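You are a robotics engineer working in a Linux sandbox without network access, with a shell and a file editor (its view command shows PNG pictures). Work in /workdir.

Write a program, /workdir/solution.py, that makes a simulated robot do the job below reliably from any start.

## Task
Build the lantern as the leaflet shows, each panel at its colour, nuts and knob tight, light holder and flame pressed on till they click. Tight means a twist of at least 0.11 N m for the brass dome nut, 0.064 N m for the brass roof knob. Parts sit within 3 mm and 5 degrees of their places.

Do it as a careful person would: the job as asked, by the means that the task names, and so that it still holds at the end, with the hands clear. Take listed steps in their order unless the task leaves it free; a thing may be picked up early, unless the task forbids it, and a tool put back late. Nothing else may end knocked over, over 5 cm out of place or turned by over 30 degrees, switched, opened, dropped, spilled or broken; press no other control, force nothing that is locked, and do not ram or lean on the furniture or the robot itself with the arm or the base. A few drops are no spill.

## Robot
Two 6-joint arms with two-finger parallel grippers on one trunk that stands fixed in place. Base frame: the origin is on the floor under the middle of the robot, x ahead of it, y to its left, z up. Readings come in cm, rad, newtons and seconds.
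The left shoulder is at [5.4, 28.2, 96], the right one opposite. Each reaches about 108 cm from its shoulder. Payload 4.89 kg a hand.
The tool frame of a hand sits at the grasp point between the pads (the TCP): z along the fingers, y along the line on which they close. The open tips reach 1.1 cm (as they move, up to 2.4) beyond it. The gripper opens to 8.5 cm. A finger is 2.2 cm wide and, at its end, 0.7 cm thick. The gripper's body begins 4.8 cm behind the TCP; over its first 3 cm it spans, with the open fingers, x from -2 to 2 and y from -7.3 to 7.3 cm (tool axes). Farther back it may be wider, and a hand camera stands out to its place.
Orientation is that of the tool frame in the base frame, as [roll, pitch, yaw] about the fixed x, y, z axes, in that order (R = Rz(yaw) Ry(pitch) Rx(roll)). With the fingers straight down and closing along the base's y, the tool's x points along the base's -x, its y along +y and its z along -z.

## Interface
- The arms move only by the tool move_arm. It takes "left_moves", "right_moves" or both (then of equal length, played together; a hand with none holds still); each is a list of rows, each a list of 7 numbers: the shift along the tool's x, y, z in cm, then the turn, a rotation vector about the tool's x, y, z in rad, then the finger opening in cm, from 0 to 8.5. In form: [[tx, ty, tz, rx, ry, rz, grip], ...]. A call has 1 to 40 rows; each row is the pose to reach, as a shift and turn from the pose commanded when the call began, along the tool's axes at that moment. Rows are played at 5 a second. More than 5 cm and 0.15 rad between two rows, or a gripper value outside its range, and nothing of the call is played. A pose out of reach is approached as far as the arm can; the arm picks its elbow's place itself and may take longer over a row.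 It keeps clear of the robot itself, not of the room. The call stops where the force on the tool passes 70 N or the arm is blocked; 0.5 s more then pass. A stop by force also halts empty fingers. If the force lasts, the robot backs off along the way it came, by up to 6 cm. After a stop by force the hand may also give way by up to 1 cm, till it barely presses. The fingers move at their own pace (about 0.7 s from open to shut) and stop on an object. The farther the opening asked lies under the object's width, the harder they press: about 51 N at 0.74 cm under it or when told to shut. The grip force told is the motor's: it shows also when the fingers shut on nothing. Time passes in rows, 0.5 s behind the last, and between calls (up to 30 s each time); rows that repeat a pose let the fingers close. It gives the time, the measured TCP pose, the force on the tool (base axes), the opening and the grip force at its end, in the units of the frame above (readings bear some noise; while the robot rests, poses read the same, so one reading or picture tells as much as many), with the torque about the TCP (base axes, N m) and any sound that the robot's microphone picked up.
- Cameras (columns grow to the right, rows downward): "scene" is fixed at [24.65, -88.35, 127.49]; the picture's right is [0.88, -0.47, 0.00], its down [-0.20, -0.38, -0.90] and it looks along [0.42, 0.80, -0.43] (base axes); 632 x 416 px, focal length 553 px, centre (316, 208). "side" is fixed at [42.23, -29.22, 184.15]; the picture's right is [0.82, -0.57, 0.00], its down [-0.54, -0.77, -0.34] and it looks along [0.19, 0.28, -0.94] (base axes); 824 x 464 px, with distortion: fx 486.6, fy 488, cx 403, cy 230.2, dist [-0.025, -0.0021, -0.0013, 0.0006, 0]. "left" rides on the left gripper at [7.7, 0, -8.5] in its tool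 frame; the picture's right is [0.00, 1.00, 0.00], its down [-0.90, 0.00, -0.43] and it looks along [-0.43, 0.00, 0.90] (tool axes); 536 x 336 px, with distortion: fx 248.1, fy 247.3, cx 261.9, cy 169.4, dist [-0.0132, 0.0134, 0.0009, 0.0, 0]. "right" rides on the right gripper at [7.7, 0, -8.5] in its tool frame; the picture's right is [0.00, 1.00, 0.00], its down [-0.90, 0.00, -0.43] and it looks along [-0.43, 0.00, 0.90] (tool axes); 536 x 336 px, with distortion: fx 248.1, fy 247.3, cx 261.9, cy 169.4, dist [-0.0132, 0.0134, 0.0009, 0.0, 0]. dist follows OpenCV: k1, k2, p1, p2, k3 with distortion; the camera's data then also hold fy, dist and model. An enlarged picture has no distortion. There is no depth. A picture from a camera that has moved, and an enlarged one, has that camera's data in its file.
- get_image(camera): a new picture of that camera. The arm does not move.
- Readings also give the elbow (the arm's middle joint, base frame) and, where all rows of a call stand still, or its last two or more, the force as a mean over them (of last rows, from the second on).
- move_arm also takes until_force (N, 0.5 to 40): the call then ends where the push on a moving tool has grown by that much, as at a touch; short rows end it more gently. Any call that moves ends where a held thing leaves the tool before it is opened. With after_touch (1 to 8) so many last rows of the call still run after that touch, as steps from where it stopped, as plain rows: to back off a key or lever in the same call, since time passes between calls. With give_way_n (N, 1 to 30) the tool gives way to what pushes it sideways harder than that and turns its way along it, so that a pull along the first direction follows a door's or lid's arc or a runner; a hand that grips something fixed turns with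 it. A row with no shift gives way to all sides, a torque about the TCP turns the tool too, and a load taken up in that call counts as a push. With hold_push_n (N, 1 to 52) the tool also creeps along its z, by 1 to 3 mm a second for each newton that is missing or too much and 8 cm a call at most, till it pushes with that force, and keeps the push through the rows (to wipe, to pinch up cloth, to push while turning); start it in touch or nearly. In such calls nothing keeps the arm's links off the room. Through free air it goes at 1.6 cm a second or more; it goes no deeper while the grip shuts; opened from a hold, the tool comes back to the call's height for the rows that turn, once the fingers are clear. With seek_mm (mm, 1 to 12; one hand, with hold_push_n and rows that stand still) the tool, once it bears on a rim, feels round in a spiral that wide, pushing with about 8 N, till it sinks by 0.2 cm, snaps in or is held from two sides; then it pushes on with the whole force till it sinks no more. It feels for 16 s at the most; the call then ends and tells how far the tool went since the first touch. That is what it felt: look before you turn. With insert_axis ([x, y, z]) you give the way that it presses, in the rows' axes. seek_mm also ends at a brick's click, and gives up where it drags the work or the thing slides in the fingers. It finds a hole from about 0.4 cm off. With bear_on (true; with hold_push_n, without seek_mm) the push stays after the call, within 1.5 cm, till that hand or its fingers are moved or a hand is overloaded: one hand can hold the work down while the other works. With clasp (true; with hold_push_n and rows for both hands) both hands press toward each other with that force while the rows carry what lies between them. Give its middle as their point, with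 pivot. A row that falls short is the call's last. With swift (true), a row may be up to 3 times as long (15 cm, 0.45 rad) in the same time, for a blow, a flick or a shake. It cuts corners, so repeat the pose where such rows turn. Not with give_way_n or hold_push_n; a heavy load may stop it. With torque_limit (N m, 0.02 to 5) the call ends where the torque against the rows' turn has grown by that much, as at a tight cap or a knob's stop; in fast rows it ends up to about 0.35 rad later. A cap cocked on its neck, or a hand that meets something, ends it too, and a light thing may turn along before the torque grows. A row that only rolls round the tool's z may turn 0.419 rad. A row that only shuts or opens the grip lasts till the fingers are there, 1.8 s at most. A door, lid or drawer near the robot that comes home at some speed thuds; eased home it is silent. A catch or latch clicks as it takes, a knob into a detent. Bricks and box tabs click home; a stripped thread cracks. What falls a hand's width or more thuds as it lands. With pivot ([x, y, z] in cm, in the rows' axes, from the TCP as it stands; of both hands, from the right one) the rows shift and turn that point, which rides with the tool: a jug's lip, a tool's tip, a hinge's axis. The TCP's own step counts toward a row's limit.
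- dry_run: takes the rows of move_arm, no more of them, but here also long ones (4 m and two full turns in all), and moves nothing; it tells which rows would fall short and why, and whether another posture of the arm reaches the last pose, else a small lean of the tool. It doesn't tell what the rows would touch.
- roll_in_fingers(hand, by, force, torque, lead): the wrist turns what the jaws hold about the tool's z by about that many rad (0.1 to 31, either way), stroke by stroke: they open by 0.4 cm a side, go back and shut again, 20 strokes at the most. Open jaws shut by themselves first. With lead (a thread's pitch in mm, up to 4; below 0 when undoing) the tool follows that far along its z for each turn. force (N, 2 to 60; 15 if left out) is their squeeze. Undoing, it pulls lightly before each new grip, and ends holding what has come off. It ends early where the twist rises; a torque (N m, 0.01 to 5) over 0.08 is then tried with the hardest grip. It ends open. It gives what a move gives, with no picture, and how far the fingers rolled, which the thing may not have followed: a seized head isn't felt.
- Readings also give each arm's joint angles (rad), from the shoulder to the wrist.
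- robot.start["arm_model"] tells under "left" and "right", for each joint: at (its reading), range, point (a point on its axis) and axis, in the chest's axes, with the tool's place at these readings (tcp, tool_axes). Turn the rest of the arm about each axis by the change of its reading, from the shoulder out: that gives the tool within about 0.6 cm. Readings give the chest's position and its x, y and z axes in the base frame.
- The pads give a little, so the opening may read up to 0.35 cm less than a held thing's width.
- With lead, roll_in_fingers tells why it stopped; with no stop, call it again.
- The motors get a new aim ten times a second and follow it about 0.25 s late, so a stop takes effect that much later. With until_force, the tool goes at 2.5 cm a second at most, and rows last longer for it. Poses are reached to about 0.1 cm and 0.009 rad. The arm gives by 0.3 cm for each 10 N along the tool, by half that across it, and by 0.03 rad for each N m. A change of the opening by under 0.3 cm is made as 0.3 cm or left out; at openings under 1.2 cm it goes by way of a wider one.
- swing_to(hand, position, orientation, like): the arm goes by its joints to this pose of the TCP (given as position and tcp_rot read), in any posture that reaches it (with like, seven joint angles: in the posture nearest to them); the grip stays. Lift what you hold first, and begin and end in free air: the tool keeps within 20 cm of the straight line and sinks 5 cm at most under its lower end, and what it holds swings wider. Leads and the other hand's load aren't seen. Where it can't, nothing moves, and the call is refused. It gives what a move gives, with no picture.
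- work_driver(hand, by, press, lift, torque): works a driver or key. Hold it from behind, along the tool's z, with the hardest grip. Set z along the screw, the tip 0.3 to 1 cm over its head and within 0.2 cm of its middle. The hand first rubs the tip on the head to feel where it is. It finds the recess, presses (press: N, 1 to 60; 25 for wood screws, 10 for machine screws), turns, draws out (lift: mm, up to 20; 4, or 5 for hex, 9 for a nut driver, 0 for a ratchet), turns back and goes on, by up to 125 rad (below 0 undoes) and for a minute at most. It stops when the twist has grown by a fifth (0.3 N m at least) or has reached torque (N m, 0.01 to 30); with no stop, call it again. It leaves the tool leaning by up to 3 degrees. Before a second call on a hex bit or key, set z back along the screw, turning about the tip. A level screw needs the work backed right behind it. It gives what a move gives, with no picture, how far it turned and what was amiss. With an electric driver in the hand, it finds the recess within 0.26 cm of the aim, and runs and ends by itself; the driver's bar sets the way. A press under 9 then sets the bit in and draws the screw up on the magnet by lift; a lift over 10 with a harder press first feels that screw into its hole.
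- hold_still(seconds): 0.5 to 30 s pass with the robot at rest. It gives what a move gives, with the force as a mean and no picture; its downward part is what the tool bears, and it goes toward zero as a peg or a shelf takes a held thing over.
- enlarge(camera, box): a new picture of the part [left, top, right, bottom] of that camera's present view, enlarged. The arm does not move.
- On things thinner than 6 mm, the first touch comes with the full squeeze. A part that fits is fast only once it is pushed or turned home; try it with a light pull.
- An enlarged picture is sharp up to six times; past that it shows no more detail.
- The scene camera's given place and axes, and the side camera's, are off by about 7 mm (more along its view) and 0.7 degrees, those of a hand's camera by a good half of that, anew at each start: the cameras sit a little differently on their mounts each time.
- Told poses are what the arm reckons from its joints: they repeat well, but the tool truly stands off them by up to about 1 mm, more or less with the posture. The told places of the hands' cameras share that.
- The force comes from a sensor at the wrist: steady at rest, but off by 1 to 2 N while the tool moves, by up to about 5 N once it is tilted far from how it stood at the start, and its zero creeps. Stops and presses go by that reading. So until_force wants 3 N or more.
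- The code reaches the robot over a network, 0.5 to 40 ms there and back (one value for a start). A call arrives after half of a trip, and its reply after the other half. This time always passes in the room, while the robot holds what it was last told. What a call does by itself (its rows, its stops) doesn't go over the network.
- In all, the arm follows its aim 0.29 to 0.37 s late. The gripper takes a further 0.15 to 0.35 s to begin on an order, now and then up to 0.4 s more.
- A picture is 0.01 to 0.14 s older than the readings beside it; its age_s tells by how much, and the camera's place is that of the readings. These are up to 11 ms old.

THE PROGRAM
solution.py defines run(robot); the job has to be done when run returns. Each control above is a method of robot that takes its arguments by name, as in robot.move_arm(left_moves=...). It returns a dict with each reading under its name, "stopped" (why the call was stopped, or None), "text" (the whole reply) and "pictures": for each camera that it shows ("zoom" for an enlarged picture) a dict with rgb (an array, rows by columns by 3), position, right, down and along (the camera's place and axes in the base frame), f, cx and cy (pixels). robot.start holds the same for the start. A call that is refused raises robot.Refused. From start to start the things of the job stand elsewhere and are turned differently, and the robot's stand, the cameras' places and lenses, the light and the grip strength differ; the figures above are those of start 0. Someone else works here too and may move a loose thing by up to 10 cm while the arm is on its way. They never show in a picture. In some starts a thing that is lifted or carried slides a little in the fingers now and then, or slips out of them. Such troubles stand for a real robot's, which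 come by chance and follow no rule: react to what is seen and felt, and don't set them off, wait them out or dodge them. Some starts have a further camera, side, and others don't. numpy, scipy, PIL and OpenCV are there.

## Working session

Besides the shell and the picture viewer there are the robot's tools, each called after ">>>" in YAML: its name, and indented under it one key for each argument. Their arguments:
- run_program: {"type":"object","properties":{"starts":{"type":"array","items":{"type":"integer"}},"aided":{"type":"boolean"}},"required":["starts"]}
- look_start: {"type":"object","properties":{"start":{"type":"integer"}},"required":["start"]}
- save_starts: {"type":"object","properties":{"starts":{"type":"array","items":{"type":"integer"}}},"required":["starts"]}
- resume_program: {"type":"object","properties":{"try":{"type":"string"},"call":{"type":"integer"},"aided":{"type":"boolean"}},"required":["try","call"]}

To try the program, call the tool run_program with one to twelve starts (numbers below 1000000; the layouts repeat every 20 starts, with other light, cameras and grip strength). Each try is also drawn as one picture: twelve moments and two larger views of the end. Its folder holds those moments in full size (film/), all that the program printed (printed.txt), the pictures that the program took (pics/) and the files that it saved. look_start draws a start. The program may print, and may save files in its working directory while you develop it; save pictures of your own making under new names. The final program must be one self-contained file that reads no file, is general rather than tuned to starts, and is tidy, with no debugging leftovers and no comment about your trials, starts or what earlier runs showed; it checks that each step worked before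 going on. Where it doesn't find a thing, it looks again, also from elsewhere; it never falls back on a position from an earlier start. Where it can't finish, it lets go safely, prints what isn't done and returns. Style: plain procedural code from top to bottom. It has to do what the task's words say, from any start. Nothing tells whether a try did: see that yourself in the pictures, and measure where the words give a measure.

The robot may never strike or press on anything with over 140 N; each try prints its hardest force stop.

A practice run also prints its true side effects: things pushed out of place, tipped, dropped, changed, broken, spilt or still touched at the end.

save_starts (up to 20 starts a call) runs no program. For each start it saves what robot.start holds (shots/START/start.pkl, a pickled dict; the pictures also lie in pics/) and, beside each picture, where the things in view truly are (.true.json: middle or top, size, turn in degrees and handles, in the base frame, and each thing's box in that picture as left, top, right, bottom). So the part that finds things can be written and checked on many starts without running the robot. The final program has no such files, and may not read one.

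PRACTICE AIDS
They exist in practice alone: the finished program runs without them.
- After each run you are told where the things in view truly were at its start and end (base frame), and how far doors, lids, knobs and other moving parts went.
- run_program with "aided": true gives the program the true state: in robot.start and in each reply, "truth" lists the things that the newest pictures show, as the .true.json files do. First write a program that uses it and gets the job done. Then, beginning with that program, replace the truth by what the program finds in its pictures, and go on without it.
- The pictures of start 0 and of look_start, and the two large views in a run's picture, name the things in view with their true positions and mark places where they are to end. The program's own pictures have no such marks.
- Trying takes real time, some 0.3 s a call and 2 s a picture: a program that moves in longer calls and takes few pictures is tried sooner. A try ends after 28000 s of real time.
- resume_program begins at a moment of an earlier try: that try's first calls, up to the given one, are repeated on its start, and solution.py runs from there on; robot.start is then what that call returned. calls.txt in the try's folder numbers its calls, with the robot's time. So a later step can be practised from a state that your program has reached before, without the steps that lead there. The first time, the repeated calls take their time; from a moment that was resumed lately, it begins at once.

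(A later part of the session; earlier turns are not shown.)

```bash
cd /workdir && cat src/steps.py
```

```text
# ---------------------------------------------------------------- the lantern

SHOWS = 0.27                            # so much of a thing's outline has to show for it to count as seen


def on_base(z, xy=(0, 0, 0), yaw=0.0):
    return S['base'] @ frame(xy + z * UP, rz(yaw))


def post_place(a, z=BASE_FLOOR):
    """Pose of the post that is turned by a on the base, so that its grooves face its neighbours."""
    return on_base(z, rz(a) @ (-5, 5, 0), a)


def all_round(T, turns):
    return [T @ M for M in standing(turns)]


def record(kind, T):
    S['done'].append((kind, inv(S['base']) @ T))
    S['built'] += [apply(inv(S['base']) @ T, piece) for piece in pieces_of(kind)]


def sight(wanted, hand='right'):
    """Measures things on the lantern, given as (kind, expected pose), from opposite sides. Gives (share, pose, views) for each."""
    targets = [(apply(T, POST_HEIGHT * UP), 2.2) if kind == 'post' else (middle(kind, T), size_of(kind) + 0.8) for kind, T in wanted]
    over = np.mean([point for point, _ in targets], 0)
    ahead = bearing(over - S['shoulder', hand])
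    views = []
    for yaw in sorted((ahead + 1.4, ahead - 1.7), key=lambda a: abs(wrap(a - bearing(-S['aim', hand][:3, 0])))):
        travel(hand, above(hand, raised(down(over, yaw), 6)), grip=None if S['held', hand] else 8.5)
        views.append([look(hand, point, radius) for point, radius in targets])
    return [(*measure(kind, T, pair, FIRM if kind != 'post' else (0.3, 0.3, 0.15, 0.004, 0.004, 0.08)), pair)
            for (kind, T), pair in zip(wanted, zip(*views))]


def refined(*wanted, hand='right'):
    """The poses of things on the lantern: as they are seen, or else as they are expected."""
    return [P if share > SHOWS else T for (_, T), (share, P, _) in zip(wanted, sight(wanted, hand))]


def rod_tops(corners):
    return [T[:3, 3] for T in refined(*[('rod', on_base(ROD_TOP, c)) for c in corners])]


def landmark():
    """The part that shows best where the lantern stands, and its height."""
    return ('top', POST_TOP) if any(kind == 'frame' for kind, _ in S['done']) else ('base', 0.0)


def find_lantern():
    """Measures anew where the lantern stands. Returns how far it has moved."""
    (kind, z), before = landmark(), S['base']
    (share, T, views), = sight([(kind, on_base(z))])
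    if share < 0.6:
        searched, = sight([(kind, examine(kind, on_base(z), 11)[1])])
        tries = (share + 0.1, T), measure(kind, on_base(z), views, LOOSE, COARSE), searched, (SHOWS + 0.1, on_base(z))
        T = max(tries, key=lambda t: t[0])[1]
    yaw = bearing(before[:3, 0])
    S['base'] = frame(vec(*T[:2, 3], before[2, 3]), rz(yaw + wrap(bearing(T[:3, 0]) - yaw, QUARTER)))
    return max(norm(apply(S['base'], c) - apply(before, c)) for c in CORNERS)


def seems_unmoved(hand):
    kind, z = landmark()
    share, T = measure(kind, on_base(z), [look(hand, on_base(z)[:3, 3], 10)], FIRM)
    return share > SHOWS and norm((T - on_base(z))[:2, 3]) < 0.4


def was_left_at(T):
    """Whether the part in question last left the fingers about over T."""
    return S['last'] is not None and not carrier() and norm((S['last'] - T)[:2, 3]) < 4


def is_there(kind, T, leeway=0.33):
    """Looks whether the part that last left the fingers sits at T."""
    share, P, views = sight([(kind, T)])[0] if was_left_at(T) else (0.0, T, None)
    if share < (0.42 if kind == 'light' else SHOWS):
        return False
    S['last'] = P = by_notches(P, views) if kind == 'post' else P
    miss = middle(kind, P) - middle(kind, T)
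    square = kind not in ('post', 'frame', 'roof') or abs(wrap(bearing(P[:3, 0]) - bearing(T[:3, 0]))) < 0.3
    return square and norm(miss[:2]) < 0.45 and abs(miss[2]) < leeway and P[2, 2] > 0.997


def handiest(poses, width, hand='right'):
    """Of these tool poses, the one that leaves the hand and its wrist the most room."""
    tall = obstacles()
    poses = [G for G in poses if reachable(hand, G)]
    if not poses:
        raise Trouble('the hand cannot get to the place on the lantern')
    return min(poses, key=lambda G: abs(posture(hand, G)[2]) - 0.3 * posture(hand, G)[0] - 3 * min(clearance(hand, G, width, tall), 2.5))


def hover(goals):
    """Brings the load to whichever of these poses, just over its seat, suits the hand best. Returns the tool's pose."""
    hand = carrier()
    kind, H = S['held', hand][0], check_hold(hand)
    G = handiest([raised(T @ inv(H), 2.5) for T in goals], opening(hand) + 1.2, hand)
    travel(hand, above(hand, G))
    if kind != 'frame' and not seems_unmoved(hand):
        if find_lantern() > 0.3:
            raise Trouble('the lantern has been moved')
        travel(hand, above(hand, G))
    G = bring(hand, raised(G, -2.5) @ H)
    if not is_ready(hand, *S['held', hand], goals):
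        raise Trouble('the %s has slid in the fingers' % kind)
    short = lower(hand, 2.5)
    return raised(G, short + 0.4) if short > 0.2 else G


def enter(G, depth, push=3.0):
    """Lowers the load from G by depth. Where it lands on a rim, it pecks at places further and further round."""
    hand = carrier()
    kind, H = S['held', hand]
    spread, wide = (0.6 if kind in SIDES else 1, 1, 1), kind in ('frame', 'roof', *SIDES)
    for k in range(25):
        far, twist = 0.06 * k ** 0.5, wide * wrap(1.5 * k + S['attempt'], 2.4)
        there = G @ H @ frame(far * np.cos(twist) * level(2.4 * k + S['attempt']) * spread, rz(far * np.sin(twist) / size_of(kind))) @ inv(H)
        go(hand, at_height(S['aim', hand], G[2, 3]), there)
        settle(hand, there)
        if lower(hand, S['aim', hand][2, 3] - G[2, 3] + depth, push, 0.12) < 0.2:
            return
    raise Trouble('the %s does not go in' % kind)


def seat(T, inward=0.0):
    """Lowers the load until it rests, which should be at the height of T. If it stops short, it is wiggled."""
    hand = carrier()
    kind, H = S['held', hand]

    def left():
        return (tcp(hand) @ H)[2, 3] - T[2, 3]

    if left() > 2.0:
        lower(hand, left() - 1.5, 8.0, 0.45)
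    towards = inward * unit((S['base'][:3, 3] - tcp(hand)[:3, 3]) * (1, 1, 0) + 1e-9)
    for twist in (0.0, 0.04, -0.08, 0.04):
        play(hand, [shifted(S['aim', hand], np.r_[towards + 0.1 * UP, 0, 0, twist * (kind == 'post')])] * 2)
        lower(hand, left() + 0.6, 5.0, 0.15)
        if left() < 0.25:
            break
    if left() > 1.0 + 0.25 * np.ptp(corners_of(kind)[:, 2]):
        raise Trouble('the %s does not go down to its place' % kind)


def leave(kind, T):
    let_go('right')
    if not is_there(kind, T):
        raise Trouble('the %s does not sit at its place' % kind)


def press(T, width, pushes, turns=4):
    """Presses on the point T with the fingertips, harder and harder, till it clicks. Returns how far above T they end."""
    G = handiest([P @ tips_at((0, 0, 0), 0, 0, width) for P in all_round(T, turns)], width)
    travel('right', raised(G, 4.0), grip=width)
    settle('right', raised(G, 4.0))
    touched = lower('right', S['aim', 'right'][2, 3] - G[2, 3] + 0.6, 5.0, 0.2) > 0.2
    for push in pushes:
        if touched and tcp('right')[2, 3] - G[2, 3] > -1.4 and not S['clicked']:
            yielding = frame(0.015 * force('right') * (1, 1, 0)) @ S['aim', 'right']
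            play('right', [yielding] * 10, hold_push_n=push)
    high = tcp('right')[2, 3] - G[2, 3]
    ease('right')
    if width:
        set_fingers('right', 1.6)       # lest they hold what has come between them
    go('right', raised(S['aim', 'right'], 2.0))
    return high


def click_home(kind, T, top, width):
    if not S['clicked']:
        press(raised(T, top), width, (12, 22, 32, 42, 50))
    if not (S['clicked'] and is_there(kind, T)):
        raise Trouble('the %s does not click home' % kind)
    record(kind, T)


def put_holder():
    if not (S['clicked'] or is_there('holder', on_base(BASE_FLOOR + 0.1))):
        find_lantern()
        goals = all_round(on_base(2.8), 24)
        fetch('holder', goals)
        enter(hover(goals), 0.75, 10.0)
        lower('right', 0.8, 4.0, 0.15)
        let_go('right')
    click_home('holder', on_base(BASE_FLOOR), 0.5, 1.3)


def draw_near():
    """Slides the lantern, by the holder, as far as it takes for the right hand to reach over all four rods."""
    tops = [down(on_base(ROD_TOP + 13.5, c)[:3, 3]) for c in CORNERS]
    way = next((d for d in np.arange(0, 9, 0.5) if all(posture('right', frame((-d, 0, 0)) @ T)[0] > 0.7 for T in tops)), 9)
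    if way > 0.5:
        width, height = GRIPS['holder']
        G = handiest([on_base(BASE_FLOOR) @ tips_at(height * UP, a, 0, width) for a in SIDES.values()], width + 1.2)
        travel('right', raised(G, 2.0), grip=width + 1.2)
        if lower('right', 2.0) > 0.3:
            raise Trouble('something is in the way of the fingers at the holder')
        set_fingers('right', 0.0)
        go('right', frame((-way, 0, 0)) @ S['aim', 'right'], step=0.4)
        S['base'] = frame((-way, 0, 0)) @ S['base']
        set_fingers('right', width + 1.2)
        find_lantern()


def put_light():
    if not is_there('light', on_base(2.3)):
        goals = all_round(raised(flatten(*refined(('holder', on_base(BASE_FLOOR)))), 1.8), 24)
        fetch('light', goals)
        enter(hover(goals), 0.95)
        lower('right', 0.9, 4.0, 0.15)
        leave('light', on_base(2.3))
    record('light', on_base(2.3))


def put_flame():
    T = flatten(*refined(('light', on_base(2.3))))
    if not (S['clicked'] or is_there('flame', on_base(4.85))):
        goals = all_round(raised(T, 3.45), 24)
        fetch('flame', goals)
        enter(hover(goals), 0.85, 10.0)
        lower('right', 0.7, 4.0, 0.15)
        let_go('right')
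    click_home('flame', frame(vec(*T[:2, 3], on_base(4.68)[2, 3]), S['base'][:3, :3]), 2.05, 0.7)


def put_post(a):
    if not is_there('post', post_place(a)):
        goals = [frame(rod_tops([rz(a) @ (-5, 5, 0)])[0] + 0.4 * UP, post_place(a)[:3, :3])]
        fetch('post', goals)
        enter(hover(goals), 1.2)
        seat(post_place(a), 0.05)
        leave('post', post_place(a))
    record('post', post_place(a))


def grooves(hand, a):
    """The poses of a panel just over the grooves on the side that faces a. Each hand measures them for itself."""
    posts = refined(('post', post_place(a - QUARTER)), ('post', post_place(a + np.pi)), hand=hand)
    ends = apply(posts[0], (0.85, 0, POST_HEIGHT)), apply(posts[1], (0, -0.85, POST_HEIGHT))
    return all_round(frame((ends[0] + ends[1]) / 2 + 0.4 * UP, rz(bearing(ends[0] - ends[1]) - QUARTER)), 2)


def put_panel(colour):
    a = SIDES[colour]
    place = on_base(BASE_FLOOR, 5 * level(a), a)
    if not was_left_at(place):
        hands = [carrier()] if carrier() else [hand for hand in ('right', 'left') if posture(hand, down(place[:3, 3] + 20 * UP))[0] > -10]
        goals = {hand: grooves(hand, a) for hand in hands}
        fetch(colour, goals[hands[0]])
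        enter(hover(goals.get(carrier()) or grooves(carrier(), a)), 1.2)
        seat(place)
        let_go(carrier())
    elif not is_there(colour, place, 0.6):
        S['last'] = frame(4.5 * level(bearing(place[:3, 0]))) @ place
        raise Trouble('the %s panel is not in its grooves' % colour)
    if abs(press(raised(place, PANEL_HEIGHT), 0.0, (10,), 2)) > 0.33:
        S['last'] = frame(4.5 * level(bearing(place[:3, 0]))) @ place
        raise Trouble('the %s panel does not sit at its place' % colour)
    record(colour, place)


def square_posts():
    """Turns back any post that the panels have twisted, holding it by the strip of its top that is outside them."""
    for _ in range(3):
        find_lantern()
        posts = zip(SIDES.values(), refined(*[('post', post_place(a)) for a in SIDES.values()]))
        twisted = [(a, T) for a, T in posts if abs(wrap(bearing(T[:3, 0]) - bearing(post_place(a)[:3, 0]), QUARTER)) > 0.045]
        if not twisted:
            return
        for a, T in twisted:
            square = frame(T[:3, 3], post_place(a)[:3, :3])
            G = handiest([square @ tips_at((*xy, POST_HEIGHT - 1.0), yaw + b, 0, 2.2)
                          for xy, yaw in (((0, 1.55), QUARTER), ((-1.55, 0), 0)) for b in (0, np.pi)], 3.0)
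            travel('right', raised(G, 3.5), grip=3.0)
            settle('right', raised(G, 3.5))
            if lower('right', 3.5) < 0.3:
                set_fingers('right', 2.0)
                set_fingers('right', 3.0)


def put_frame():
    if not is_there('frame', on_base(POST_TOP)):
        tops = np.array(rod_tops(CORNERS))
        arms = (tops - tops.mean(0)) @ (1, 1j, 0) / (np.array(CORNERS) @ (1, 1j, 0))
        goals = all_round(frame(tops.mean(0) + 0.4 * UP, rz(np.angle(arms.mean()))), 4)
        fetch('frame', goals)
        enter(hover(goals), 1.2)
        seat(on_base(POST_TOP))
        leave('frame', on_base(POST_TOP))
    record('frame', on_base(POST_TOP))


def screw_on(kind, T, top, torque):
    """Sets a nut or knob on the thread that ends at top, and turns it down to T until it is tight."""
    width, height = GRIPS[kind]
    seated = frame(vec(*top[:2], T[2, 3])) @ tips_at((height + 0.05) * UP, 0, 0, width)
    if is_there(kind, raised(T, 0.25), 0.5):
        G = handiest([shifted(seated, (0, 0, 0.25, 0, 0, a)) for a in np.arange(12) * np.pi / 6], width + 1.2)
        travel('right', raised(G, 2.5), grip=width + 1.2)
        lower('right', 2.5)
    else:
        goals = all_round(frame(top + 0.4 * UP), 12)
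        fetch(kind, goals)
        settle('right', hover(goals))
        lower('right', 1.6, 3.0, 0.1)
        part_with('right')
    for _ in range(7):
        before = tcp('right')
        reply = note(S['robot'].roll_in_fingers(hand='right', by=13, force=15, torque=torque, lead=0.8))
        S['aim', 'right'], S['grip', 'right'] = tcp('right'), opening('right')
        if reply['stopped']:
            break
        lower('right', tcp('right')[2, 3] - max(before[2, 3] - 0.16, seated[2, 3]), 3.0, 0.1)
        settle('right', before)
    if 'torque asked for' not in (reply['stopped'] or '') or not is_there(kind, T):
        raise Trouble('the %s does not go tight' % kind)
    record(kind, T)


def put_nut(corner):
    screw_on('nut', on_base(FRAME_TOP, corner), rod_tops([corner])[0], 0.16)


def put_roof():
    if not is_there('roof', on_base(ROOF_FOOT)):
        goals = all_round(raised(flatten(*refined(('frame', on_base(POST_TOP)))), 1.4), 4)
        fetch('roof', goals)
        enter(hover(goals), 0.95)
        seat(on_base(ROOF_FOOT))
        leave('roof', on_base(ROOF_FOOT))
    record('roof', on_base(ROOF_FOOT))


def put_knob():
    screw_on('knob', on_base(ROOF_FOOT + 3.96), refined(('roof', on_base(ROOF_FOOT)))[0][:3, 3] + 4.85 * UP, 0.1)


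# ---------------------------------------------------------------- the job

def back_off():
    """Opens empty fingers and lifts the hands. If both are empty, the lantern is measured anew, as it may have been pushed."""
    for hand in ('right', 'left'):
        if not S['held', hand] and S['grip', hand] < opening(hand) + 0.1:
            let_go(hand)
        go(hand, above(hand, S['aim', hand]))
    if 'leaflet' in S and not carrier():
        find_lantern()


def persist(step, *arguments):
    """Does a step. When it goes wrong, the hands back off and it begins again from where things now are."""
    S.update(last=None, failed=[], clicked=False)
    troubles = []
    while len(troubles) < 16 and sum('not to be found' in trouble for trouble in troubles) < 2:
        S['attempt'] = len(troubles)
        try:
            if troubles:
                back_off()
            return step(*arguments)
        except (Trouble, S['robot'].Refused) as trouble:
            troubles.append(str(trouble))
    raise Trouble(troubles[-1])


def get_bearings():
    S['base'] = calibrate('right', 'base')
    S['leaflet'] = S['base'][:3, 3] + (14.5, 0, 0)
    take_stock(survey(*lookouts('roof')[0]), ['roof'])
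    calibrate('left', 'post', S['base'][2, 3] + TRAY - TABLE)
    take_stock(survey(*lookouts('post')[0]), ['post', *SIDES])


def stand_clear():
    """Puts down whatever a hand still holds, and takes both hands away from the lantern."""
    if carrier() and S['width', carrier()] > 7:
        hand_over(carrier(), [])
    if carrier():
        set_down(carrier())
    park('left')
    park('right')


JOB = [('finding the base', get_bearings), ('light holder', put_holder), ('drawing the base near', draw_near),
       ('tea light', put_light), ('flame', put_flame),
       *[('post', put_post, a) for a in (-QUARTER, np.pi, 0.0, QUARTER)],
       *[(colour + ' panel', put_panel, colour) for colour in ('blue', 'yellow', 'pink', 'green')],
       ('squaring the posts', square_posts), ('top frame', put_frame),
       *[('nut', put_nut, CORNERS[k]) for k in (0, 3, 1, 2)], ('roof', put_roof), ('knob', put_knob)]


def run(robot):
    begin(robot)
    for number, (_, step, *arguments) in enumerate(JOB):
        try:
            persist(step, *arguments)
        except Trouble as trouble:
            print('Stopped: %s. Not done: %s.' % (trouble, ', '.join(name for name, *_ in JOB[number:])))
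            break
    else:
        print('The lantern is built.')
    try:
        persist(stand_clear)
    except Trouble as trouble:
        print('The hands could not be taken away: %s.' % trouble)
```

```bash
cd /workdir && cat src/core.py src/motion.py src/parts.py
```

```text
"""Builds the printed lantern. Lengths are in cm, angles in rad, poses are 4 x 4 matrices in the base frame."""
import cv2
import numpy as np
from scipy.spatial.transform import Rotation

QUARTER = np.pi / 2
UP = np.array([0.0, 0.0, 1.0])
S = {}                                  # the robot, its latest readings and what has been found so far


class Trouble(Exception):
    """A step went wrong; it may be tried again."""


# ---------------------------------------------------------------- geometry

def vec(*a):
    return np.array(a, float)


def norm(v):
    return float(np.linalg.norm(v))


def unit(v):
    return np.asarray(v, float) / norm(v)


def wrap(a, period=2 * np.pi):
    return (a + period / 2) % period - period / 2


def rot(v):
    return cv2.Rodrigues(np.array(v, float))[0]


def rotvec(R):
    return Rotation.from_matrix(R).as_rotvec()


def rz(a):
    return rot([0, 0, a])


def frame(p=(0, 0, 0), R=np.eye(3)):
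    T = np.eye(4)
    T[:3, :3], T[:3, 3] = R, p
    return T


def inv(T):
    return frame(-T[:3, :3].T @ T[:3, 3], T[:3, :3].T)


def apply(T, p):
    return np.asarray(p, float) @ T[:3, :3].T + T[:3, 3]


def bearing(v):
    return float(np.arctan2(v[1], v[0]))


def level(a):
    return vec(np.cos(a), np.sin(a), 0)


def flatten(T):
    return frame(T[:3, 3], rz(bearing(T[:3, 0])))


def raised(T, dz):
    return frame(T[:3, 3] + dz * UP, T[:3, :3])


def at_height(T, z):
    return raised(T, z - T[2, 3])


def shifted(T, x):
    """T moved by x[:3] and turned by x[3:6] about its own origin, in the axes that T is given in."""
    return frame(T[:3, 3] + x[:3], rot(x[3:6]) @ T[:3, :3])


def down(p, yaw=0.0, lean=0.0):
    """Tool pose with the fingers down and the camera facing along yaw; lean tips the fingers that way."""
    return frame(p, rz(yaw) @ np.diag([-1.0, 1.0, -1.0]) @ rot([0, -lean, 0]))


def box(x, y, z):
    """Corners of a box; each side is a range or a half-width."""
    sides = [s if np.ndim(s) else (-s, s) for s in (x, y, z)]
    return np.array([[a, b, c] for a in sides[0] for b in sides[1] for c in sides[2]], float)


def lathe(profile, at=(0, 0), sides=32):
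    """Vertices of a round body from its (radius, height) pairs."""
    a = np.arange(sides) * 2 * np.pi / sides
    return np.concatenate([np.c_[at[0] + r * np.cos(a), at[1] + r * np.sin(a), np.full(sides, z)] for r, z in profile])


# ---------------------------------------------------------------- the arms

OTHER = {'left': 'right', 'right': 'left'}
ARM_SPAN, WRIST_SIDE, WRIST_OFFSET, HAND_LENGTH, ROLL_LIMIT = 81.7, 13.4, 10.0, 24.2, 2.97


def note(reply):
    S['now'] = reply
    S['clicked'] = S['clicked'] or 'snap' in reply['text']
    return reply


def tcp(hand):
    now = S['now']
    return frame(now[hand + '_position'], Rotation.from_euler('xyz', now[hand + '_tcp_rot']).as_matrix())


def opening(hand):
    return S['now'][hand + '_gripper_width']


def force(hand):
    return vec(*S['now'][hand + '_force'])


def tip_reach(width):
    """How far the fingertips stand beyond the TCP at this opening."""
    return float(np.interp(width, (0, 1.5, 3, 4, 5, 6, 7, 8.5), (2.36, 2.40, 2.31, 2.22, 2.08, 1.87, 1.6, 1.06)))


def finger_shapes(width):
    """Convex pieces, in tool axes, that cover both fingers."""
    tip, y = tip_reach(width), width / 2
    pad = box(1.15, (y, y + 0.9), (tip - 3.9, tip + 0.05))
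    link = np.r_[box(1.8, (y, y + 3.0), (tip - 4.5, tip - 3.6)), box(1.9, (0.5, 7.0), (-8, -7))]
    return [piece * (1, side, 1) for piece in (pad, link) for side in (1, -1)]


def posture(hand, T):
    """For a tool pose: the reach that the arm has left, its heading, the wrist's roll, and where its lowest joints are."""
    side = 1 if hand == 'right' else -1
    wrist = T[:3, 3] - HAND_LENGTH * T[:3, 2] - S['shoulder', hand]
    heading = bearing(wrist) - side * np.arcsin(min(1.0, WRIST_SIDE / norm(wrist[:2])))
    across = level(heading + QUARTER)
    axis = np.cross(T[:3, 2], across)
    joint = wrist - WRIST_OFFSET * unit(axis)
    inward, back = side * T[:3, 2] @ across, max(0.0, -T[:3, 2] @ level(heading))
    sound = inward < 0.85 and np.hypot(min(0.0, inward) / 0.6, back / 0.75) < 1      # beyond this the wrist may flip over
    slack = ARM_SPAN - np.hypot(joint @ level(heading), joint[2]) if sound else -10.0
    roll = np.arctan2(-axis @ T[:3, 1], -axis @ T[:3, 0])
    return slack, heading, roll, S['shoulder', hand] + [joint, joint - side * WRIST_SIDE * across]


def reachable(hand, *poses, spare=0.3):
    return all(slack > spare and abs(roll) < ROLL_LIMIT for slack, _, roll, _ in (posture(hand, T) for T in poses))


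def swing_and_yaw(T):
    axis = np.cross(-UP, T[:3, 2])
    swing = axis * np.arctan2(norm(axis), -T[2, 2]) / max(norm(axis), 1e-9)
    return swing, bearing(-rot(-swing) @ T[:3, 0])


def between(hand, A, B, step, turn):
    """Poses along the straight way from A to B; the wrist rolls the way round that its joint allows."""
    (swing_a, yaw_a), (swing_b, yaw_b) = swing_and_yaw(A), swing_and_yaw(B)
    allowed = sum(posture(hand, B)[1:3]) - sum(posture(hand, A)[1:3])
    spin = allowed + wrap(yaw_b - yaw_a - allowed)
    n = int(np.ceil(max(1.0, norm(B[:3, 3] - A[:3, 3]) / step, (abs(spin) + norm(swing_b - swing_a)) / turn)))
    return [frame(A[:3, 3] + t * (B[:3, 3] - A[:3, 3]),
                  rot(swing_a + t * (swing_b - swing_a)) @ down((0, 0, 0), yaw_a + t * spin)[:3, :3])
            for t in np.arange(1, n + 1) / n]


def play(hand, poses, **options):
    """One move_arm call through these poses. Keeps track of the pose that is commanded afterwards."""
    start = S['aim', hand]
    steps = [inv(start) @ T for T in poses]
    rows = [[float(x) for x in (*D[:3, 3], *rotvec(D[:3, :3]), S['grip', hand])] for D in steps]
    reply = note(S['robot'].move_arm(**{hand + '_moves': rows}, **options))
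    now, aim = tcp(hand), poses[-1]
    way = aim[:3, 3] - start[:3, 3]
    if reply['stopped'] and norm(way) > 1e-3:
        aim = frame(start[:3, 3] + unit(way) * ((now[:3, 3] - start[:3, 3]) @ unit(way)), aim[:3, :3])
    if norm(now[:3, 3] - aim[:3, 3]) > (0.15 if norm(force(hand)) < 2.5 and not options else 0.6):
        aim = frame(now[:3, 3], aim[:3, :3])
    S['aim', hand] = now if norm(rotvec(now[:3, :3].T @ aim[:3, :3])) > 0.04 else aim
    if 'left the tool' in (reply['stopped'] or ''):
        S['aim', hand] = now
        loser = OTHER[hand] if OTHER[hand] + ' hand' in reply['stopped'] else hand
        if S['held', loser]:
            raise Trouble('the %s slipped out of the fingers' % part_with(loser))
        return play(hand, poses[int(np.argmin([norm((T - now)[:3, 3]) for T in poses])):], **options)     # it was only touched
    return reply


def part_with(hand):
    """Notes that the load has left the hand, and where. Returns its name."""
    kind, H = S['held', hand]
    S['held', hand], S['last'] = None, tcp(hand) @ H
    return kind


def go(hand, *targets, grip=None, step=4.0):
    """Moves through free air, by straight lines, from target to target."""
    if grip is not None:
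        S['grip', hand] = grip
    poses = [S['aim', hand]]
    for T in targets:
        poses += between(hand, poses[-1], T, min(step, 2.5) if S['held', hand] else step, 0.14) + [T]
    poses = poses[1:]
    while poses:
        turned = [norm(rotvec(S['aim', hand][:3, :3].T @ T[:3, :3])) > 2.9 for T in poses[:40]]
        n = turned.index(True) if any(turned) else len(turned)
        reply = play(hand, poses[:n])
        if reply['stopped']:
            raise Trouble('the %s hand was stopped on its way: %s' % (hand, reply['stopped']))
        poses = poses[n:]
    if norm(tcp(hand)[:3, 3] - targets[-1][:3, 3]) > 0.5:
        play(hand, between(hand, S['aim', hand], targets[-1], 2.0, 0.14)[:39] + [targets[-1]])
    if norm(tcp(hand)[:3, 3] - targets[-1][:3, 3]) > 1.5:
        raise Trouble('the %s hand did not get where it was sent' % hand)


def begin(robot):
    S.clear()
    S.update(robot=robot, built=[], done=[], things={}, around=[], last=None, failed=[], attempt=0, clicked=False)
    start = note(robot.start)
    for hand in OTHER:
        S['aim', hand], S['grip', hand], S['held', hand] = tcp(hand), 8.5, None
        S['shoulder', hand] = vec(*start['chest position']) + start['arm_model'][hand]['point'][0]
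        S['lens', hand] = as_view(hand, start['pictures'][hand])
        S['mount', hand] = inv(tcp(hand)) @ S['lens', hand]['told']
        S['fix', hand] = np.eye(4)


# ---------------------------------------------------------------- the parts
# A model is a list of (surface, convex pieces, pieces that hide them); z runs up from the part's foot.

TABLE, TRAY = 74.0, 74.6                                    # about where things stand
GROUND = (TABLE + TRAY) / 2
BASE_FLOOR, ROD_TOP, POST_HEIGHT, PANEL_HEIGHT, STRIP_HEIGHT = 1.8, 15.7, 12.0, 11.9, 0.9
POST_TOP = BASE_FLOOR + POST_HEIGHT
FRAME_TOP = POST_TOP + 1.0
ROOF_FOOT = FRAME_TOP - 0.74
CORNERS = [vec(5, 5, 0), vec(5, -5, 0), vec(-5, 5, 0), vec(-5, -5, 0)]
SIDES = {'blue': 0.0, 'pink': QUARTER, 'yellow': np.pi, 'green': -QUARTER}      # where each colour's tab faces
RODS = [lathe([(0.3, BASE_FLOOR), (0.3, ROD_TOP)], c, 8) for c in CORNERS]


def turned(piece, a):
    return piece @ rz(a).T


RIM = [turned(box((6.2, 7.0), 7.0, (0.4, 2.25)), a) for a in SIDES.values()]


def standing(turns=1, span=2 * np.pi):
    return [frame(R=rz(a)) for a in np.arange(turns) * span / turns]


def part_models():
    tab = np.r_[box((6.22, 7.03), 2.0, (2.25, 2.25)), box((7.03, 7.03), 2.0, (1.5, 1.5))]
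    top = (POST_HEIGHT, POST_HEIGHT)
    notches = [box((0.5, 1.3), 0.3, top), box(0.3, (-1.3, -0.5), top)]
    models = {
        'base': [('wood', [box(7, 7, (0.4, 2.22))], RODS)] + [(c, [turned(tab, a)], RODS) for c, a in SIDES.items()],
        'holder': [('brass', [lathe([(2.26, 1.3)])], []), ('hole', [lathe([(0.47, 0.3)], sides=16)], [])],
        'light': [('white', [lathe([(1.9, 0), (1.9, 2.3), (1.82, 2.38)])], [])],
        'flame': [('orange', [lathe([(0.62, 0), (0.62, 0.85), (0.65, 1.25), (0.4, 2.0), (0.05, 2.6)], sides=16)], [])],
        'rod': [('steel', [lathe([(0.26, -1.2), (0.26, -0.06), (0.205, 0)], sides=24)], [lathe([(0.4, -1.5), (0.4, -1.0)], sides=8)])],
        'post': [('wood', [box(1.1, 1.1, (0, POST_HEIGHT))], notches),
                 ('hole', [lathe([(0.32, POST_HEIGHT)], sides=16), box((0.59, 1.1), 0.21, top),
                           box(0.21, (-1.1, -0.59), top)], [box((1, 1.3), 0.4, top), box(0.4, (-1.3, -1), top)])],
        'top': [('wood', [box(7, 7, (0, 1))], [])],
        'frame': [('wood', [turned(box((3.19, 7), (-7, 3.19), (0, 1)), a) for a in SIDES.values()], []),
                  ('hole', [lathe([(0.35, 1)], c, 16) for c in CORNERS], [])],
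        'nut': [('brass', [lathe([(0.876, 0), (0.876, 1.15), (0.75, 1.52), (0.4, 1.72), (0.05, 1.8)], sides=24)], [])],
        'roof': [('black', [np.r_[box(3.69, 3.69, (0.74, 0.98)), box(1.18, 1.18, (2.75, 2.75))],
                            box(1.18, 1.18, (2.75, 3.96))], [])],
        'knob': [('brass', [lathe([(0.76, 0), (0.76, 1.06)], sides=24),
                            lathe([(0.7, 1.15), (1.1, 1.5), (1.1, 2.4), (0.9, 2.7), (0.55, 2.85)], sides=24)], [])]}
    models.update({colour: [(colour, [box(0.15, 4.3, (STRIP_HEIGHT, PANEL_HEIGHT))], [])] for colour in SIDES})
    return models


MODELS = part_models()
UNSEEN = {'holder': [lathe([(2.25, 0), (2.25, 1.38)])], 'roof': [box(3.1, 3.1, (0, 0.74)), lathe([(0.28, 3.96), (0.28, 4.85)], sides=8)],
          'light': [lathe([(0.25, 2.38), (0.25, 3.05)], sides=8)],
          **dict.fromkeys(SIDES, [box(0.15, 4.3, (0, STRIP_HEIGHT))])}      # pieces whose outline is of no use


def pieces_of(kind):
    return [piece for _, pieces, _ in MODELS[kind] for piece in pieces] + UNSEEN.get(kind, [])


def corners_of(kind):
    return np.concatenate(pieces_of(kind))


def middle(kind, T):
    points = corners_of(kind)
    return apply(T, (points.min(0) + points.max(0)) / 2)


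def size_of(kind):
    return norm(np.ptp(corners_of(kind), axis=0)) / 2


def lowest(kind, T):
    return apply(T, corners_of(kind))[:, 2].min()


def turned_over(kind, T):
    """The pose, end for end, in which the part shows about the same outline as at T."""
    z = np.concatenate(MODELS[kind][0][1])[:, 2]
    return T @ frame((z.min() + z.max()) * UP, np.diag([1.0, -1.0, -1.0]))


def lying(kind, tilts=(0.0,), turns=16, span=2 * np.pi, spin=0.0):
    """Poses of a part on its side, its head raised by each of the tilts."""
    tipped = [rot([0, QUARTER - tilt, 0]) @ rot([spin, 0, 0]) for tilt in tilts]
    return [T @ frame(-(corners_of(kind) @ R.T)[:, 2].min() * UP, R) for R in tipped for T in standing(turns, span)]


# How parts are laid out, how else they may lie after a fall, and how they may lean on something.
STANDING = {'base': standing(36), 'top': standing(12, QUARTER), 'frame': standing(12, QUARTER), 'post': standing(6, QUARTER),
            'roof': standing(9, QUARTER), **{kind: standing() for kind in ('holder', 'light', 'flame', 'nut', 'knob')},
            **{colour: [frame(R=rz(QUARTER)) @ T for T in standing(24, np.pi)] for colour in SIDES}}
LYING = {'flame': lying('flame', [-0.1]), 'nut': lying('nut', turns=12), 'knob': lying('knob', [0.19])}
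FALLEN = {'light': lying('light', (0, -1.22), 12), 'post': lying('post', [0], 20, np.pi), 'roof': lying('roof', [-0.75], 24),
          'knob': lying('knob', [-QUARTER], 1), **{colour: lying(colour, [0], 20, np.pi) for colour in SIDES}}
ON_EDGE = {colour: lying(colour, [QUARTER], 24, np.pi, QUARTER) for colour in SIDES}
PROPPED = {'post': lying('post', (0.25, 0.5, 0.8, 1.1, 1.35), 32),
           **{colour: [T for spin in (0, QUARTER) for T in lying(colour, (0.3, 0.6, 0.9, 1.25), 30, spin=spin)] for colour in SIDES}}
GRAIN = {'base': 0.35, 'top': 0.3, 'frame': 0.25, 'roof': 0.3, 'holder': 0.2, 'light': 0.2, 'post': 0.2, 'nut': 0.12,
         'knob': 0.12, 'flame': 0.12, **dict.fromkeys(SIDES, 0.3)}      # the detail at which each part is searched for
```

```bash
cd /workdir && cat src/vision.py src/detect.py
```

```text
# ---------------------------------------------------------------- pictures and outline fitting

def as_view(camera, picture):
    axes = np.array([picture['right'], picture['down'], picture['along']], float).T
    told = frame(picture['position'], Rotation.from_matrix(axes).as_matrix())
    return {'camera': camera, 'told': told, 'f': picture['f'], 'centre': vec(picture['cx'], picture['cy']) - 0.5,
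            'rgb': np.asarray(picture['rgb'], np.float32)}


def look(hand, target=None, radius=None, past_load=True):
    """A picture from a hand's camera: all of its view, or enlarged to show this radius round the target."""
    lens = S['lens', hand]
    height, width = lens['rgb'].shape[:2]
    window = [0, 0, width, height]
    if target is not None:
        q = apply(inv(tcp(hand) @ S['mount', hand] @ S['fix', hand]), target)
        half = np.clip(radius * lens['f'] / max(q[2], 1.0), height / 12, height / 2) * vec(width / height, 1)
        middle = np.clip(to_pixels(lens, q), half, (width, height) - half)
        window = [int(round(c)) for c in (*(middle - half), *(middle + half))]
    view = as_view(hand, S['robot'].enlarge(camera=hand, box=window)['pictures']['zoom'])
    view['tool'] = view['told'] @ inv(S['mount', hand])
    hiding = finger_shapes(opening(hand))
    if past_load and S['held', hand]:
        kind, H = S['held', hand]
        hiding += [apply(H, piece) for piece in pieces_of(kind)]
    view['fingers'] = [apply(inv(eye(view)) @ view['tool'], piece) for piece in hiding]
    return view


def eye(view):
    """True pose of the camera that took this view."""
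    return view['told'] @ S['fix', view['camera']]


def to_pixels(view, q):
    return q[..., :2] / np.maximum(q[..., 2:], 0.5) * view['f'] + view['centre']


def project(view, p):
    return to_pixels(view, apply(inv(eye(view)), p))


def on_level(view, uv, z):
    """Where the rays through these pixels meet the level plane at height z."""
    E = eye(view)
    xy = (np.asarray(uv, float) - view['centre']) / view['f']
    ray = np.concatenate([xy, np.ones_like(xy[..., :1])], -1) @ E[:3, :3].T
    return E[:3, 3] + ray * ((z - E[2, 3]) / np.minimum(ray[..., 2:], -1e-3))


HUES = {'wood': (44, 14, 0.11), 'orange': (65, 5, 0.3), 'brass': (75, 11, 0.22), 'yellow': (76, 12, 0.15),
        'green': (115, 28, 0.1), 'pink': (-5, 18, 0.1), 'blue': (-155, 35, 0.08)}     # hue, its spread, least strength


def ramp(x, low, high):
    return np.clip((x - low) / (high - low), 0, 1)


def tints(view):
    """Log brightness and two log colour ratios of each pixel."""
    r, g, b = cv2.split(np.log(cv2.GaussianBlur(view['rgb'], (0, 0), 0.8) + 10))
    return cv2.merge([(r + g + b) / 3, r - g, g - b])


def likeness(view, surface):
    """Two pictures: one in which this kind of surface is higher than its surroundings, and where the colour suits it."""
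    if surface not in view:
        light, u, v = cv2.split(tints(view) - S['grey', view['camera']])
        colour = np.hypot(u, v)
        if surface in ('white', 'black'):
            view[surface] = 1.2 * light if surface == 'white' else -2.0 * light - 4 * np.maximum(u + v - 0.2, 0), ramp(colour, 0.3, 0.15)
        else:
            hue, width, faint = HUES[surface]
            off = np.abs(wrap(np.degrees(np.arctan2(v, u)) - hue, 360))
            bright = ramp(light + (2 * u + v) / 3, -0.4, -0.05) if surface == 'orange' else 1.0
            suits = ramp(colour, faint, 2 * faint) * ramp(off, width + min(width, 7), width) * bright
            view[surface] = suits, suits
    return view[surface]


def channel(view, surface):
    """A picture in which the edges of this kind of surface show as steps."""
    if 'edges' not in view:
        r, g, b = cv2.split(cv2.GaussianBlur(view['rgb'], (0, 0), 0.8))
        light = 0.5 * np.log((r + g + b) / 3 + 12)
        warm, gold = (r - b) / (r + b + 16), (g - b) / (g + b + 16)
        view['edges'] = {'black': -light - np.maximum(warm - 0.15, 0), 'hole': -light, 'wood': warm, 'brass': gold, 'orange': gold,
                         'any': cv2.merge([light, warm, gold])}
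    return view['edges'].get(surface, view['edges']['any'])


def sample(image, uv):
    uv = np.asarray(uv, np.float32)
    return cv2.remap(image, uv[..., 0], uv[..., 1], cv2.INTER_LINEAR, borderMode=cv2.BORDER_REPLICATE)


def hull(uv):
    return cv2.convexHull(uv.astype(np.float32), returnPoints=False)[:, 0]


def inside(polygon, uv, margin):
    edge = np.roll(polygon, -1, 0) - polygon
    normal = np.c_[edge[:, 1], -edge[:, 0]] / (np.linalg.norm(edge, axis=1)[:, None] + 1e-9)
    return (uv @ normal.T - (polygon * normal).sum(1)).max(1) < margin


def outline(view, pieces, covers, T, spacing=4.0):
    """Points, in the part's frame, along the visible outline of convex pieces, with their outward picture normals."""
    def polygon(vertices):
        uv = to_pixels(view, apply(T, vertices))
        order = hull(uv)
        return vertices[order], uv[order], apply(T, vertices[order])[:, 2]

    shapes = [polygon(p) for p in pieces]
    masks = [polygon(p)[1] for p in covers]
    height, width = view['rgb'].shape[:2]
    points, normals = [np.zeros((0, 3))], [np.zeros((0, 2))]
    for i, (P, uv, depth) in enumerate(shapes):
        edge = np.roll(uv, -1, 0) - uv
        length = np.linalg.norm(edge, axis=1) + 1e-9
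        end = np.cumsum(length)
        s = np.arange(spacing / 2, end[-1], max(spacing, end[-1] / 300))
        k = np.searchsorted(end, s)
        t = (1 - (end[k] - s) / length[k])[:, None]
        j = (k + 1) % len(P)
        at = uv[k] + t * edge[k]
        t = t * depth[k, None] / (t * depth[k, None] + (1 - t) * depth[j, None])
        keep = (at > 4).all(1) & (at < (width - 5, height - 5)).all(1)
        for other in masks + [shape[1] for n, shape in enumerate(shapes) if n != i]:
            keep &= ~inside(other, at, 2.0)
        points.append((P[k] + t * (P[j] - P[k]))[keep])
        normals.append((np.c_[edge[k, 1], -edge[k, 0]] / length[k, None])[keep])
    return np.concatenate(points), np.concatenate(normals)


def edge_profiles(view, name, uv, normals, reach):
    """Strength of the step from inside to outside, at each offset along each normal."""
    stride = max(1.0, reach / 14)
    t = np.arange(-np.ceil(reach / stride) - 2, np.ceil(reach / stride) + 3) * stride
    line = uv[:, None] + normals[:, None] * t[None, :, None]
    side = 1.3 * normals[:, None, ::-1] * (1, -1)
    value = sum(sample(channel(view, name), line + k * side) for k in (-1, 0, 1)) / 3
    step = (value[:, :-4] + 2 * value[:, 1:-3] - 2 * value[:, 3:-1] - value[:, 4:]) / 3
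    return t[2:-2], np.linalg.norm(step, axis=2) if step.ndim == 3 else step


def edge_offsets(view, name, uv, normals, reach):
    t, step = edge_profiles(view, name, uv, normals, reach)
    k = np.argmax((np.maximum(step, 0) ** 0.7 * np.exp(-(t / reach) ** 2))[:, 1:-1], 1) + 1
    rows = np.arange(len(k))
    for _ in range(2):
        k = np.clip(k + np.argmax([step[rows, k + d] for d in (-1, 0, 1)], 0) - 1, 1, len(t) - 2)
    a, b, c = (step[rows, k + d] for d in (-1, 0, 1))
    peak = (b >= a) & (b >= c)
    return t[k] + np.clip((a - c) / (2 * np.minimum(a - 2 * b + c, -1e-6)), -0.5, 0.5) * (t[1] - t[0]), b * peak


def fit(model, place, spread, views, reaches=(0.4, 0.25, 0.15, 0.08, 0.05), x=None):
    """Fits parameters x, so that the model at place(x, view), in camera axes, lies on the edges in the views.

    spread is how far each parameter is expected from zero. Returns x and the share of the outline that lies on an edge.
    """
    spread = np.asarray(spread, float)
    x = np.zeros(len(spread)) if x is None else np.array(x, float)
    share = 0.0
    for reach in reaches:
        J, miss, weight, tolerance = [], [], [], []
        for view in views:
            T = place(x, view)
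            nudged = [place(x + 1e-4 * e, view) for e in np.eye(len(x))]
            hands = [apply(inv(T), cover) for cover in view.get('fingers', [])]
            for name, pieces, covers in model:
                P, N = outline(view, pieces, covers + hands, T)
                if len(P) < 3:
                    continue
                q = apply(T, P)
                uv = to_pixels(view, q)
                scale = view['f'] / np.median(q[:, 2])
                offset, strength = edge_offsets(view, name, uv, N, max(3.0, reach * scale))
                J.append(np.stack([((to_pixels(view, apply(M, P)) - uv) * N).sum(1) / 1e-4 for M in nudged], 1) / scale)
                miss.append(offset / scale)
                weight.append(np.clip((strength - 0.02) / 0.08, 0, 1))
                tolerance.append(np.full(len(P), max(0.025, 1.2 / scale)))
        if not J:
            return x, 0.0
        J, miss, weight, tolerance = map(np.concatenate, (J, miss, weight, tolerance))
        dx = np.zeros(len(x))
        for width in np.geomspace(reach, reach / 5, 6):
            w = weight / (1 + ((miss - J @ dx) / np.maximum(width, tolerance / 2)) ** 2) ** 2 / (2 * tolerance) ** 2
            dx = np.linalg.solve(J.T @ (J * w[:, None]) + np.diag(spread ** -2.0), J.T @ (w * miss) - x / spread ** 2)
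        x = x + dx
        share = float(np.mean((np.abs(miss - J @ dx) < tolerance) * np.minimum(1, 3 * weight)))
    return x, share


# ---------------------------------------------------------------- finding parts in a picture

def paint(shape, polygons):
    mask = np.zeros(shape, np.uint8)
    for uv in polygons:
        cv2.fillConvexPoly(mask, np.round(uv[hull(uv)] * 8).astype(np.int32), 1, shift=3)
    return mask


def seen(view, points):
    """Pixels of these points, and which of them are in the picture and not behind a finger."""
    if 'open' not in view:
        view['open'] = 1 - paint(view['rgb'].shape[:2], [to_pixels(view, piece) for piece in view['fingers']])
        view['open'][[0, -1]] = view['open'][:, [0, -1]] = 0
    uv = project(view, points)
    return uv, sample(view['open'], np.clip(uv, -9, 9999))


def ground(centre, half, grain, z):
    """A level grid of points; columns run along x and rows along y."""
    n = int(half / grain)
    x, y = np.meshgrid(*[c + grain * np.arange(-n, n + 1) for c in centre[:2]])
    return np.dstack([x, y, np.full_like(x, z)])


def table_grey(views):
    """The tints of the bare table, which is the lighter of the common greys in front of the robot."""
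    values = []
    for view in views:
        uv, valid = seen(view, ground((72, view['told'][1, 3]), 16, 0.5, TABLE))
        values.append(sample(tints(view), uv)[valid > 0])
    values = np.concatenate(values)
    tint = np.zeros(2)
    for spread in (0.2, 0.1, 0.06):
        greys = values[np.linalg.norm(values[:, 1:] - tint, axis=1) < spread]
        tint = np.median(greys[:, 1:], 0)
    return np.float32([np.percentile(greys[:, 0], 75), *tint])


def silhouette_scores(view, kind, poses, half):
    """How well the part's silhouette in each of these poses suits the view, for shifts of up to half."""
    grain, lens, centre = GRAIN[kind], eye(view)[:3, 3], middle(kind, poses[0])
    z, n = centre[2], int(half / grain)
    nothing = np.zeros((len(poses), 2 * n + 1, 2 * n + 1), np.float32)

    def flat(piece, T):
        ray = apply(T, piece) - lens
        return (lens[:2] + ray[:, :2] * (z - lens[2]) / np.minimum(ray[:, 2:], -1.0) - centre[:2]) / grain

    extent = np.concatenate([flat(corners_of(kind), T) for T in poses])
    if np.abs(extent).max() > 150:
        return nothing
    low = np.floor(extent.min(0)) - 6
    width, height = (np.ceil(extent.max(0)) + 7 - low).astype(int)
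    x, y = np.meshgrid(centre[0] + grain * (low[0] + np.arange(-n, width + n)), centre[1] + grain * (low[1] + np.arange(-n, height + n)))
    uv, valid = seen(view, np.dstack([x, y, np.full_like(x, z)]))
    valid = valid.astype(np.float32)
    layers = []
    for surface, pieces, _ in MODELS[kind]:
        if surface != 'hole':
            value, suits = (sample(image, uv) for image in likeness(view, surface))
            layers.append((pieces, [valid, valid * value, valid * value ** 2, valid * suits]))
    if layers[0][1][3].sum() * grain ** 2 < 0.15 * size_of(kind) ** 2:
        return nothing

    def means(planes, mask):
        count, *sums = (cv2.matchTemplate(plane, mask.astype(np.float32), cv2.TM_CCORR) for plane in planes)
        return count / max(mask.sum(), 1), *(total / np.maximum(count, 1) for total in sums)

    def score(T, pieces, planes):
        body = paint((height, width), [flat(piece, T) - low for piece in pieces])
        ring = cv2.dilate(body, cv2.getStructuringElement(cv2.MORPH_ELLIPSE, (9, 9))) - body
        (in_view, a, a2, suits), (ring_in_view, b, b2) = means(planes, body), means(planes[:3], ring)
        scatter = np.sqrt(np.maximum(2 * (a2 + b2) - (a + b) ** 2, 0) + 0.3 ** 2)
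        return (a - b) / scatter * ramp(suits, 0.1, 0.7) * ramp(np.minimum(in_view, ring_in_view), 0.3, 0.85)

    return np.array([np.mean([score(T, *layer) for layer in layers], 0) for T in poses], np.float32)


def match(views, kind, rests, p, half):
    """Tries the part in each of these rests, with its middle within half of over p. Returns the best (score, pose) pairs."""
    poses = [frame(p - middle(kind, T) * (1, 1, 0)) @ T for T in rests]
    scores = np.mean([silhouette_scores(view, kind, poses, half) for view in views], 0)
    best, which, n = scores.max(0), scores.argmax(0), len(scores[0]) // 2
    peaks = np.argwhere((best == cv2.dilate(best, np.ones((7, 7), np.uint8))) & (best > 0.25))
    found = [(float(best[i, j]), frame(GRAIN[kind] * vec(j - n, i - n, 0)) @ poses[which[i, j]]) for i, j in peaks]
    return sorted(found, key=lambda f: -f[0])


def detect(view, kind, rests, centre, radius):
    """Where, within radius of centre and on its level, the view seems to show this part; the likeliest first."""
    cell = 8.0 if GRAIN[kind] < 0.25 else 12.0
    cells = ground(centre, radius + cell / 2, cell, centre[2])
    found = [f for c in cells[seen(view, cells)[1] > 0] for f in match([view], kind, rests, c, cell / 2 + 0.5)]
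    kept = []
    for score, T in sorted(found, key=lambda f: -f[0]):
        if all(norm(middle(kind, T) - middle(kind, other)) > 10 * GRAIN[kind] for _, other in kept):
            kept.append((score, T))
    return kept


def measure(kind, guess, views, spread, reaches=(0.4, 0.25, 0.15, 0.08, 0.05)):
    """Refines a part's pose; spread gives the expected shifts and turns about its middle. Returns (share, pose)."""
    pivot = frame(middle(kind, guess))
    rest = inv(pivot) @ guess
    model = [(surface, pieces, covers + S['built'] * (kind == 'base')) for surface, pieces, covers in MODELS[kind]]
    x, share = fit(model, lambda x, view: inv(eye(view)) @ shifted(pivot, x) @ rest, spread, views, reaches)
    return share, shifted(pivot, x) @ rest


def by_notches(T, views):
    """A post's pose, turned by quarters so that its grooves are where its top shows notches."""
    patch, notches, weights = box(0.1, 0.08, (POST_HEIGHT, POST_HEIGHT)), [], []
    spots = np.array([turned(patch + (1.05 if k % 2 else 0.85, 0, 0), k * QUARTER / 2) for k in range(8)])
    for view in views:
        shade = sample(tints(view), project(view, apply(T, spots))).mean(1)
        notches.append(np.minimum(0.5, np.linalg.norm(shade[::2] - np.median(shade[1::2], 0), axis=1)))
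        behind = bearing(-apply(inv(T), eye(view)[:3, 3]))      # a rod may hide the side that is turned away
        weights.append(0.02 + (np.abs(wrap(np.arange(4) * QUARTER - behind)) > 0.55))
    notch = np.average(notches, 0, weights)
    return T @ frame(R=rz(QUARTER * np.argmax(notch + np.roll(notch, 1))))


def shows_bore(T, views):
    """Whether what seems a standing nut has its bore upward, which is a deeper gold than the face round it."""
    def gold(view, radii):
        return np.median(sample(channel(view, 'brass'), project(view, apply(T, lathe([(r, 1.8) for r in radii], sides=12))[None])))

    return np.mean([gold(view, (0.08, 0.2)) - gold(view, (0.45, 0.6)) for view in views]) > 0.12


def gleam(T, views):
    """How brightly the stud shows on what seems a standing roof; a square piece of dark tray has none."""
    shades = [sample(tints(view), project(view, apply(T, ground((0, 0), 0.9, 0.06, 4.4))))[..., 0] for view in views]
    return np.mean([np.percentile(light, 98) - np.median(light) for light in shades])


def by_strip(colour, T, views):
    """A fallen panel's pose, turned end for end if need be, so that its black strip is at the foot."""
    def evidence(P):
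        shades = []
        for view in views:
            facing = unit(eye(view)[:3, 3] - P[:3, 3]) @ P[:3, 0]
            uv, valid = seen(view, apply(P, [[(np.copysign(0.15, facing), y, z) for y in np.arange(-4, 4.1, 0.5)] for z in (0.6, 0.3, -0.3)]))
            shades.append(sample(tints(view) - S['grey', view['camera']], uv)[:, valid.all(0) & (abs(facing) > 0.15)] * (1, 2, 2))
        inner, outer, beyond = np.concatenate(shades, 1)
        step = np.linalg.norm(outer - beyond, axis=1) - np.linalg.norm(outer - inner, axis=1)
        shows = 2 * np.percentile(step, 35) - 0.5 * np.median(inner[:, 0]) if len(step) else 0.5
        return shows + 0.3 * P[2, 2] - 2 * max(0.0, TABLE - 0.1 - lowest(colour, P))

    return max(T, turned_over(colour, T), key=evidence)


def agreement(kind, T, views):
    """How well the part's silhouette at T is filled with its colour, and free of it around."""
    return float(np.mean([max(0.0, silhouette_scores(view, kind, [T], GRAIN[kind] * 1.1).max()) for view in views]))


def room(view, centre, half, own=None):
    """A function that gives, for points near centre, the distance to anything in the view that is not bare top."""
    grain = half / 80
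    grid = ground(centre, half, grain, centre[2])
    uv, valid = seen(view, grid)
    light, u, v = cv2.split(sample(tints(view) - S['grey', view['camera']], uv))
    taken = (np.hypot(u, v) > 0.17) | (light > 0.3) | (valid == 0)
    if own is not None:
        mine = paint(view['open'].shape, [project(view, apply(own[1], piece)) for piece in pieces_of(own[0])])
        taken &= cv2.dilate(sample(mine, uv), np.ones((5, 5), np.uint8)) == 0
    taken = cv2.morphologyEx(taken.astype(np.uint8), cv2.MORPH_OPEN, np.ones((2, 2), np.uint8))
    taken |= paint(taken.shape, [(piece - grid[0, 0])[:, :2] / grain for piece in S['things'].values()])      # some are too grey to show
    distance = cv2.distanceTransform(1 - taken, cv2.DIST_L2, 5) - cv2.distanceTransform(taken, cv2.DIST_L2, 5)
    return lambda points: grain * sample(distance, (points[None, :, :2] - grid[0, 0, :2]) / grain)[0]
```

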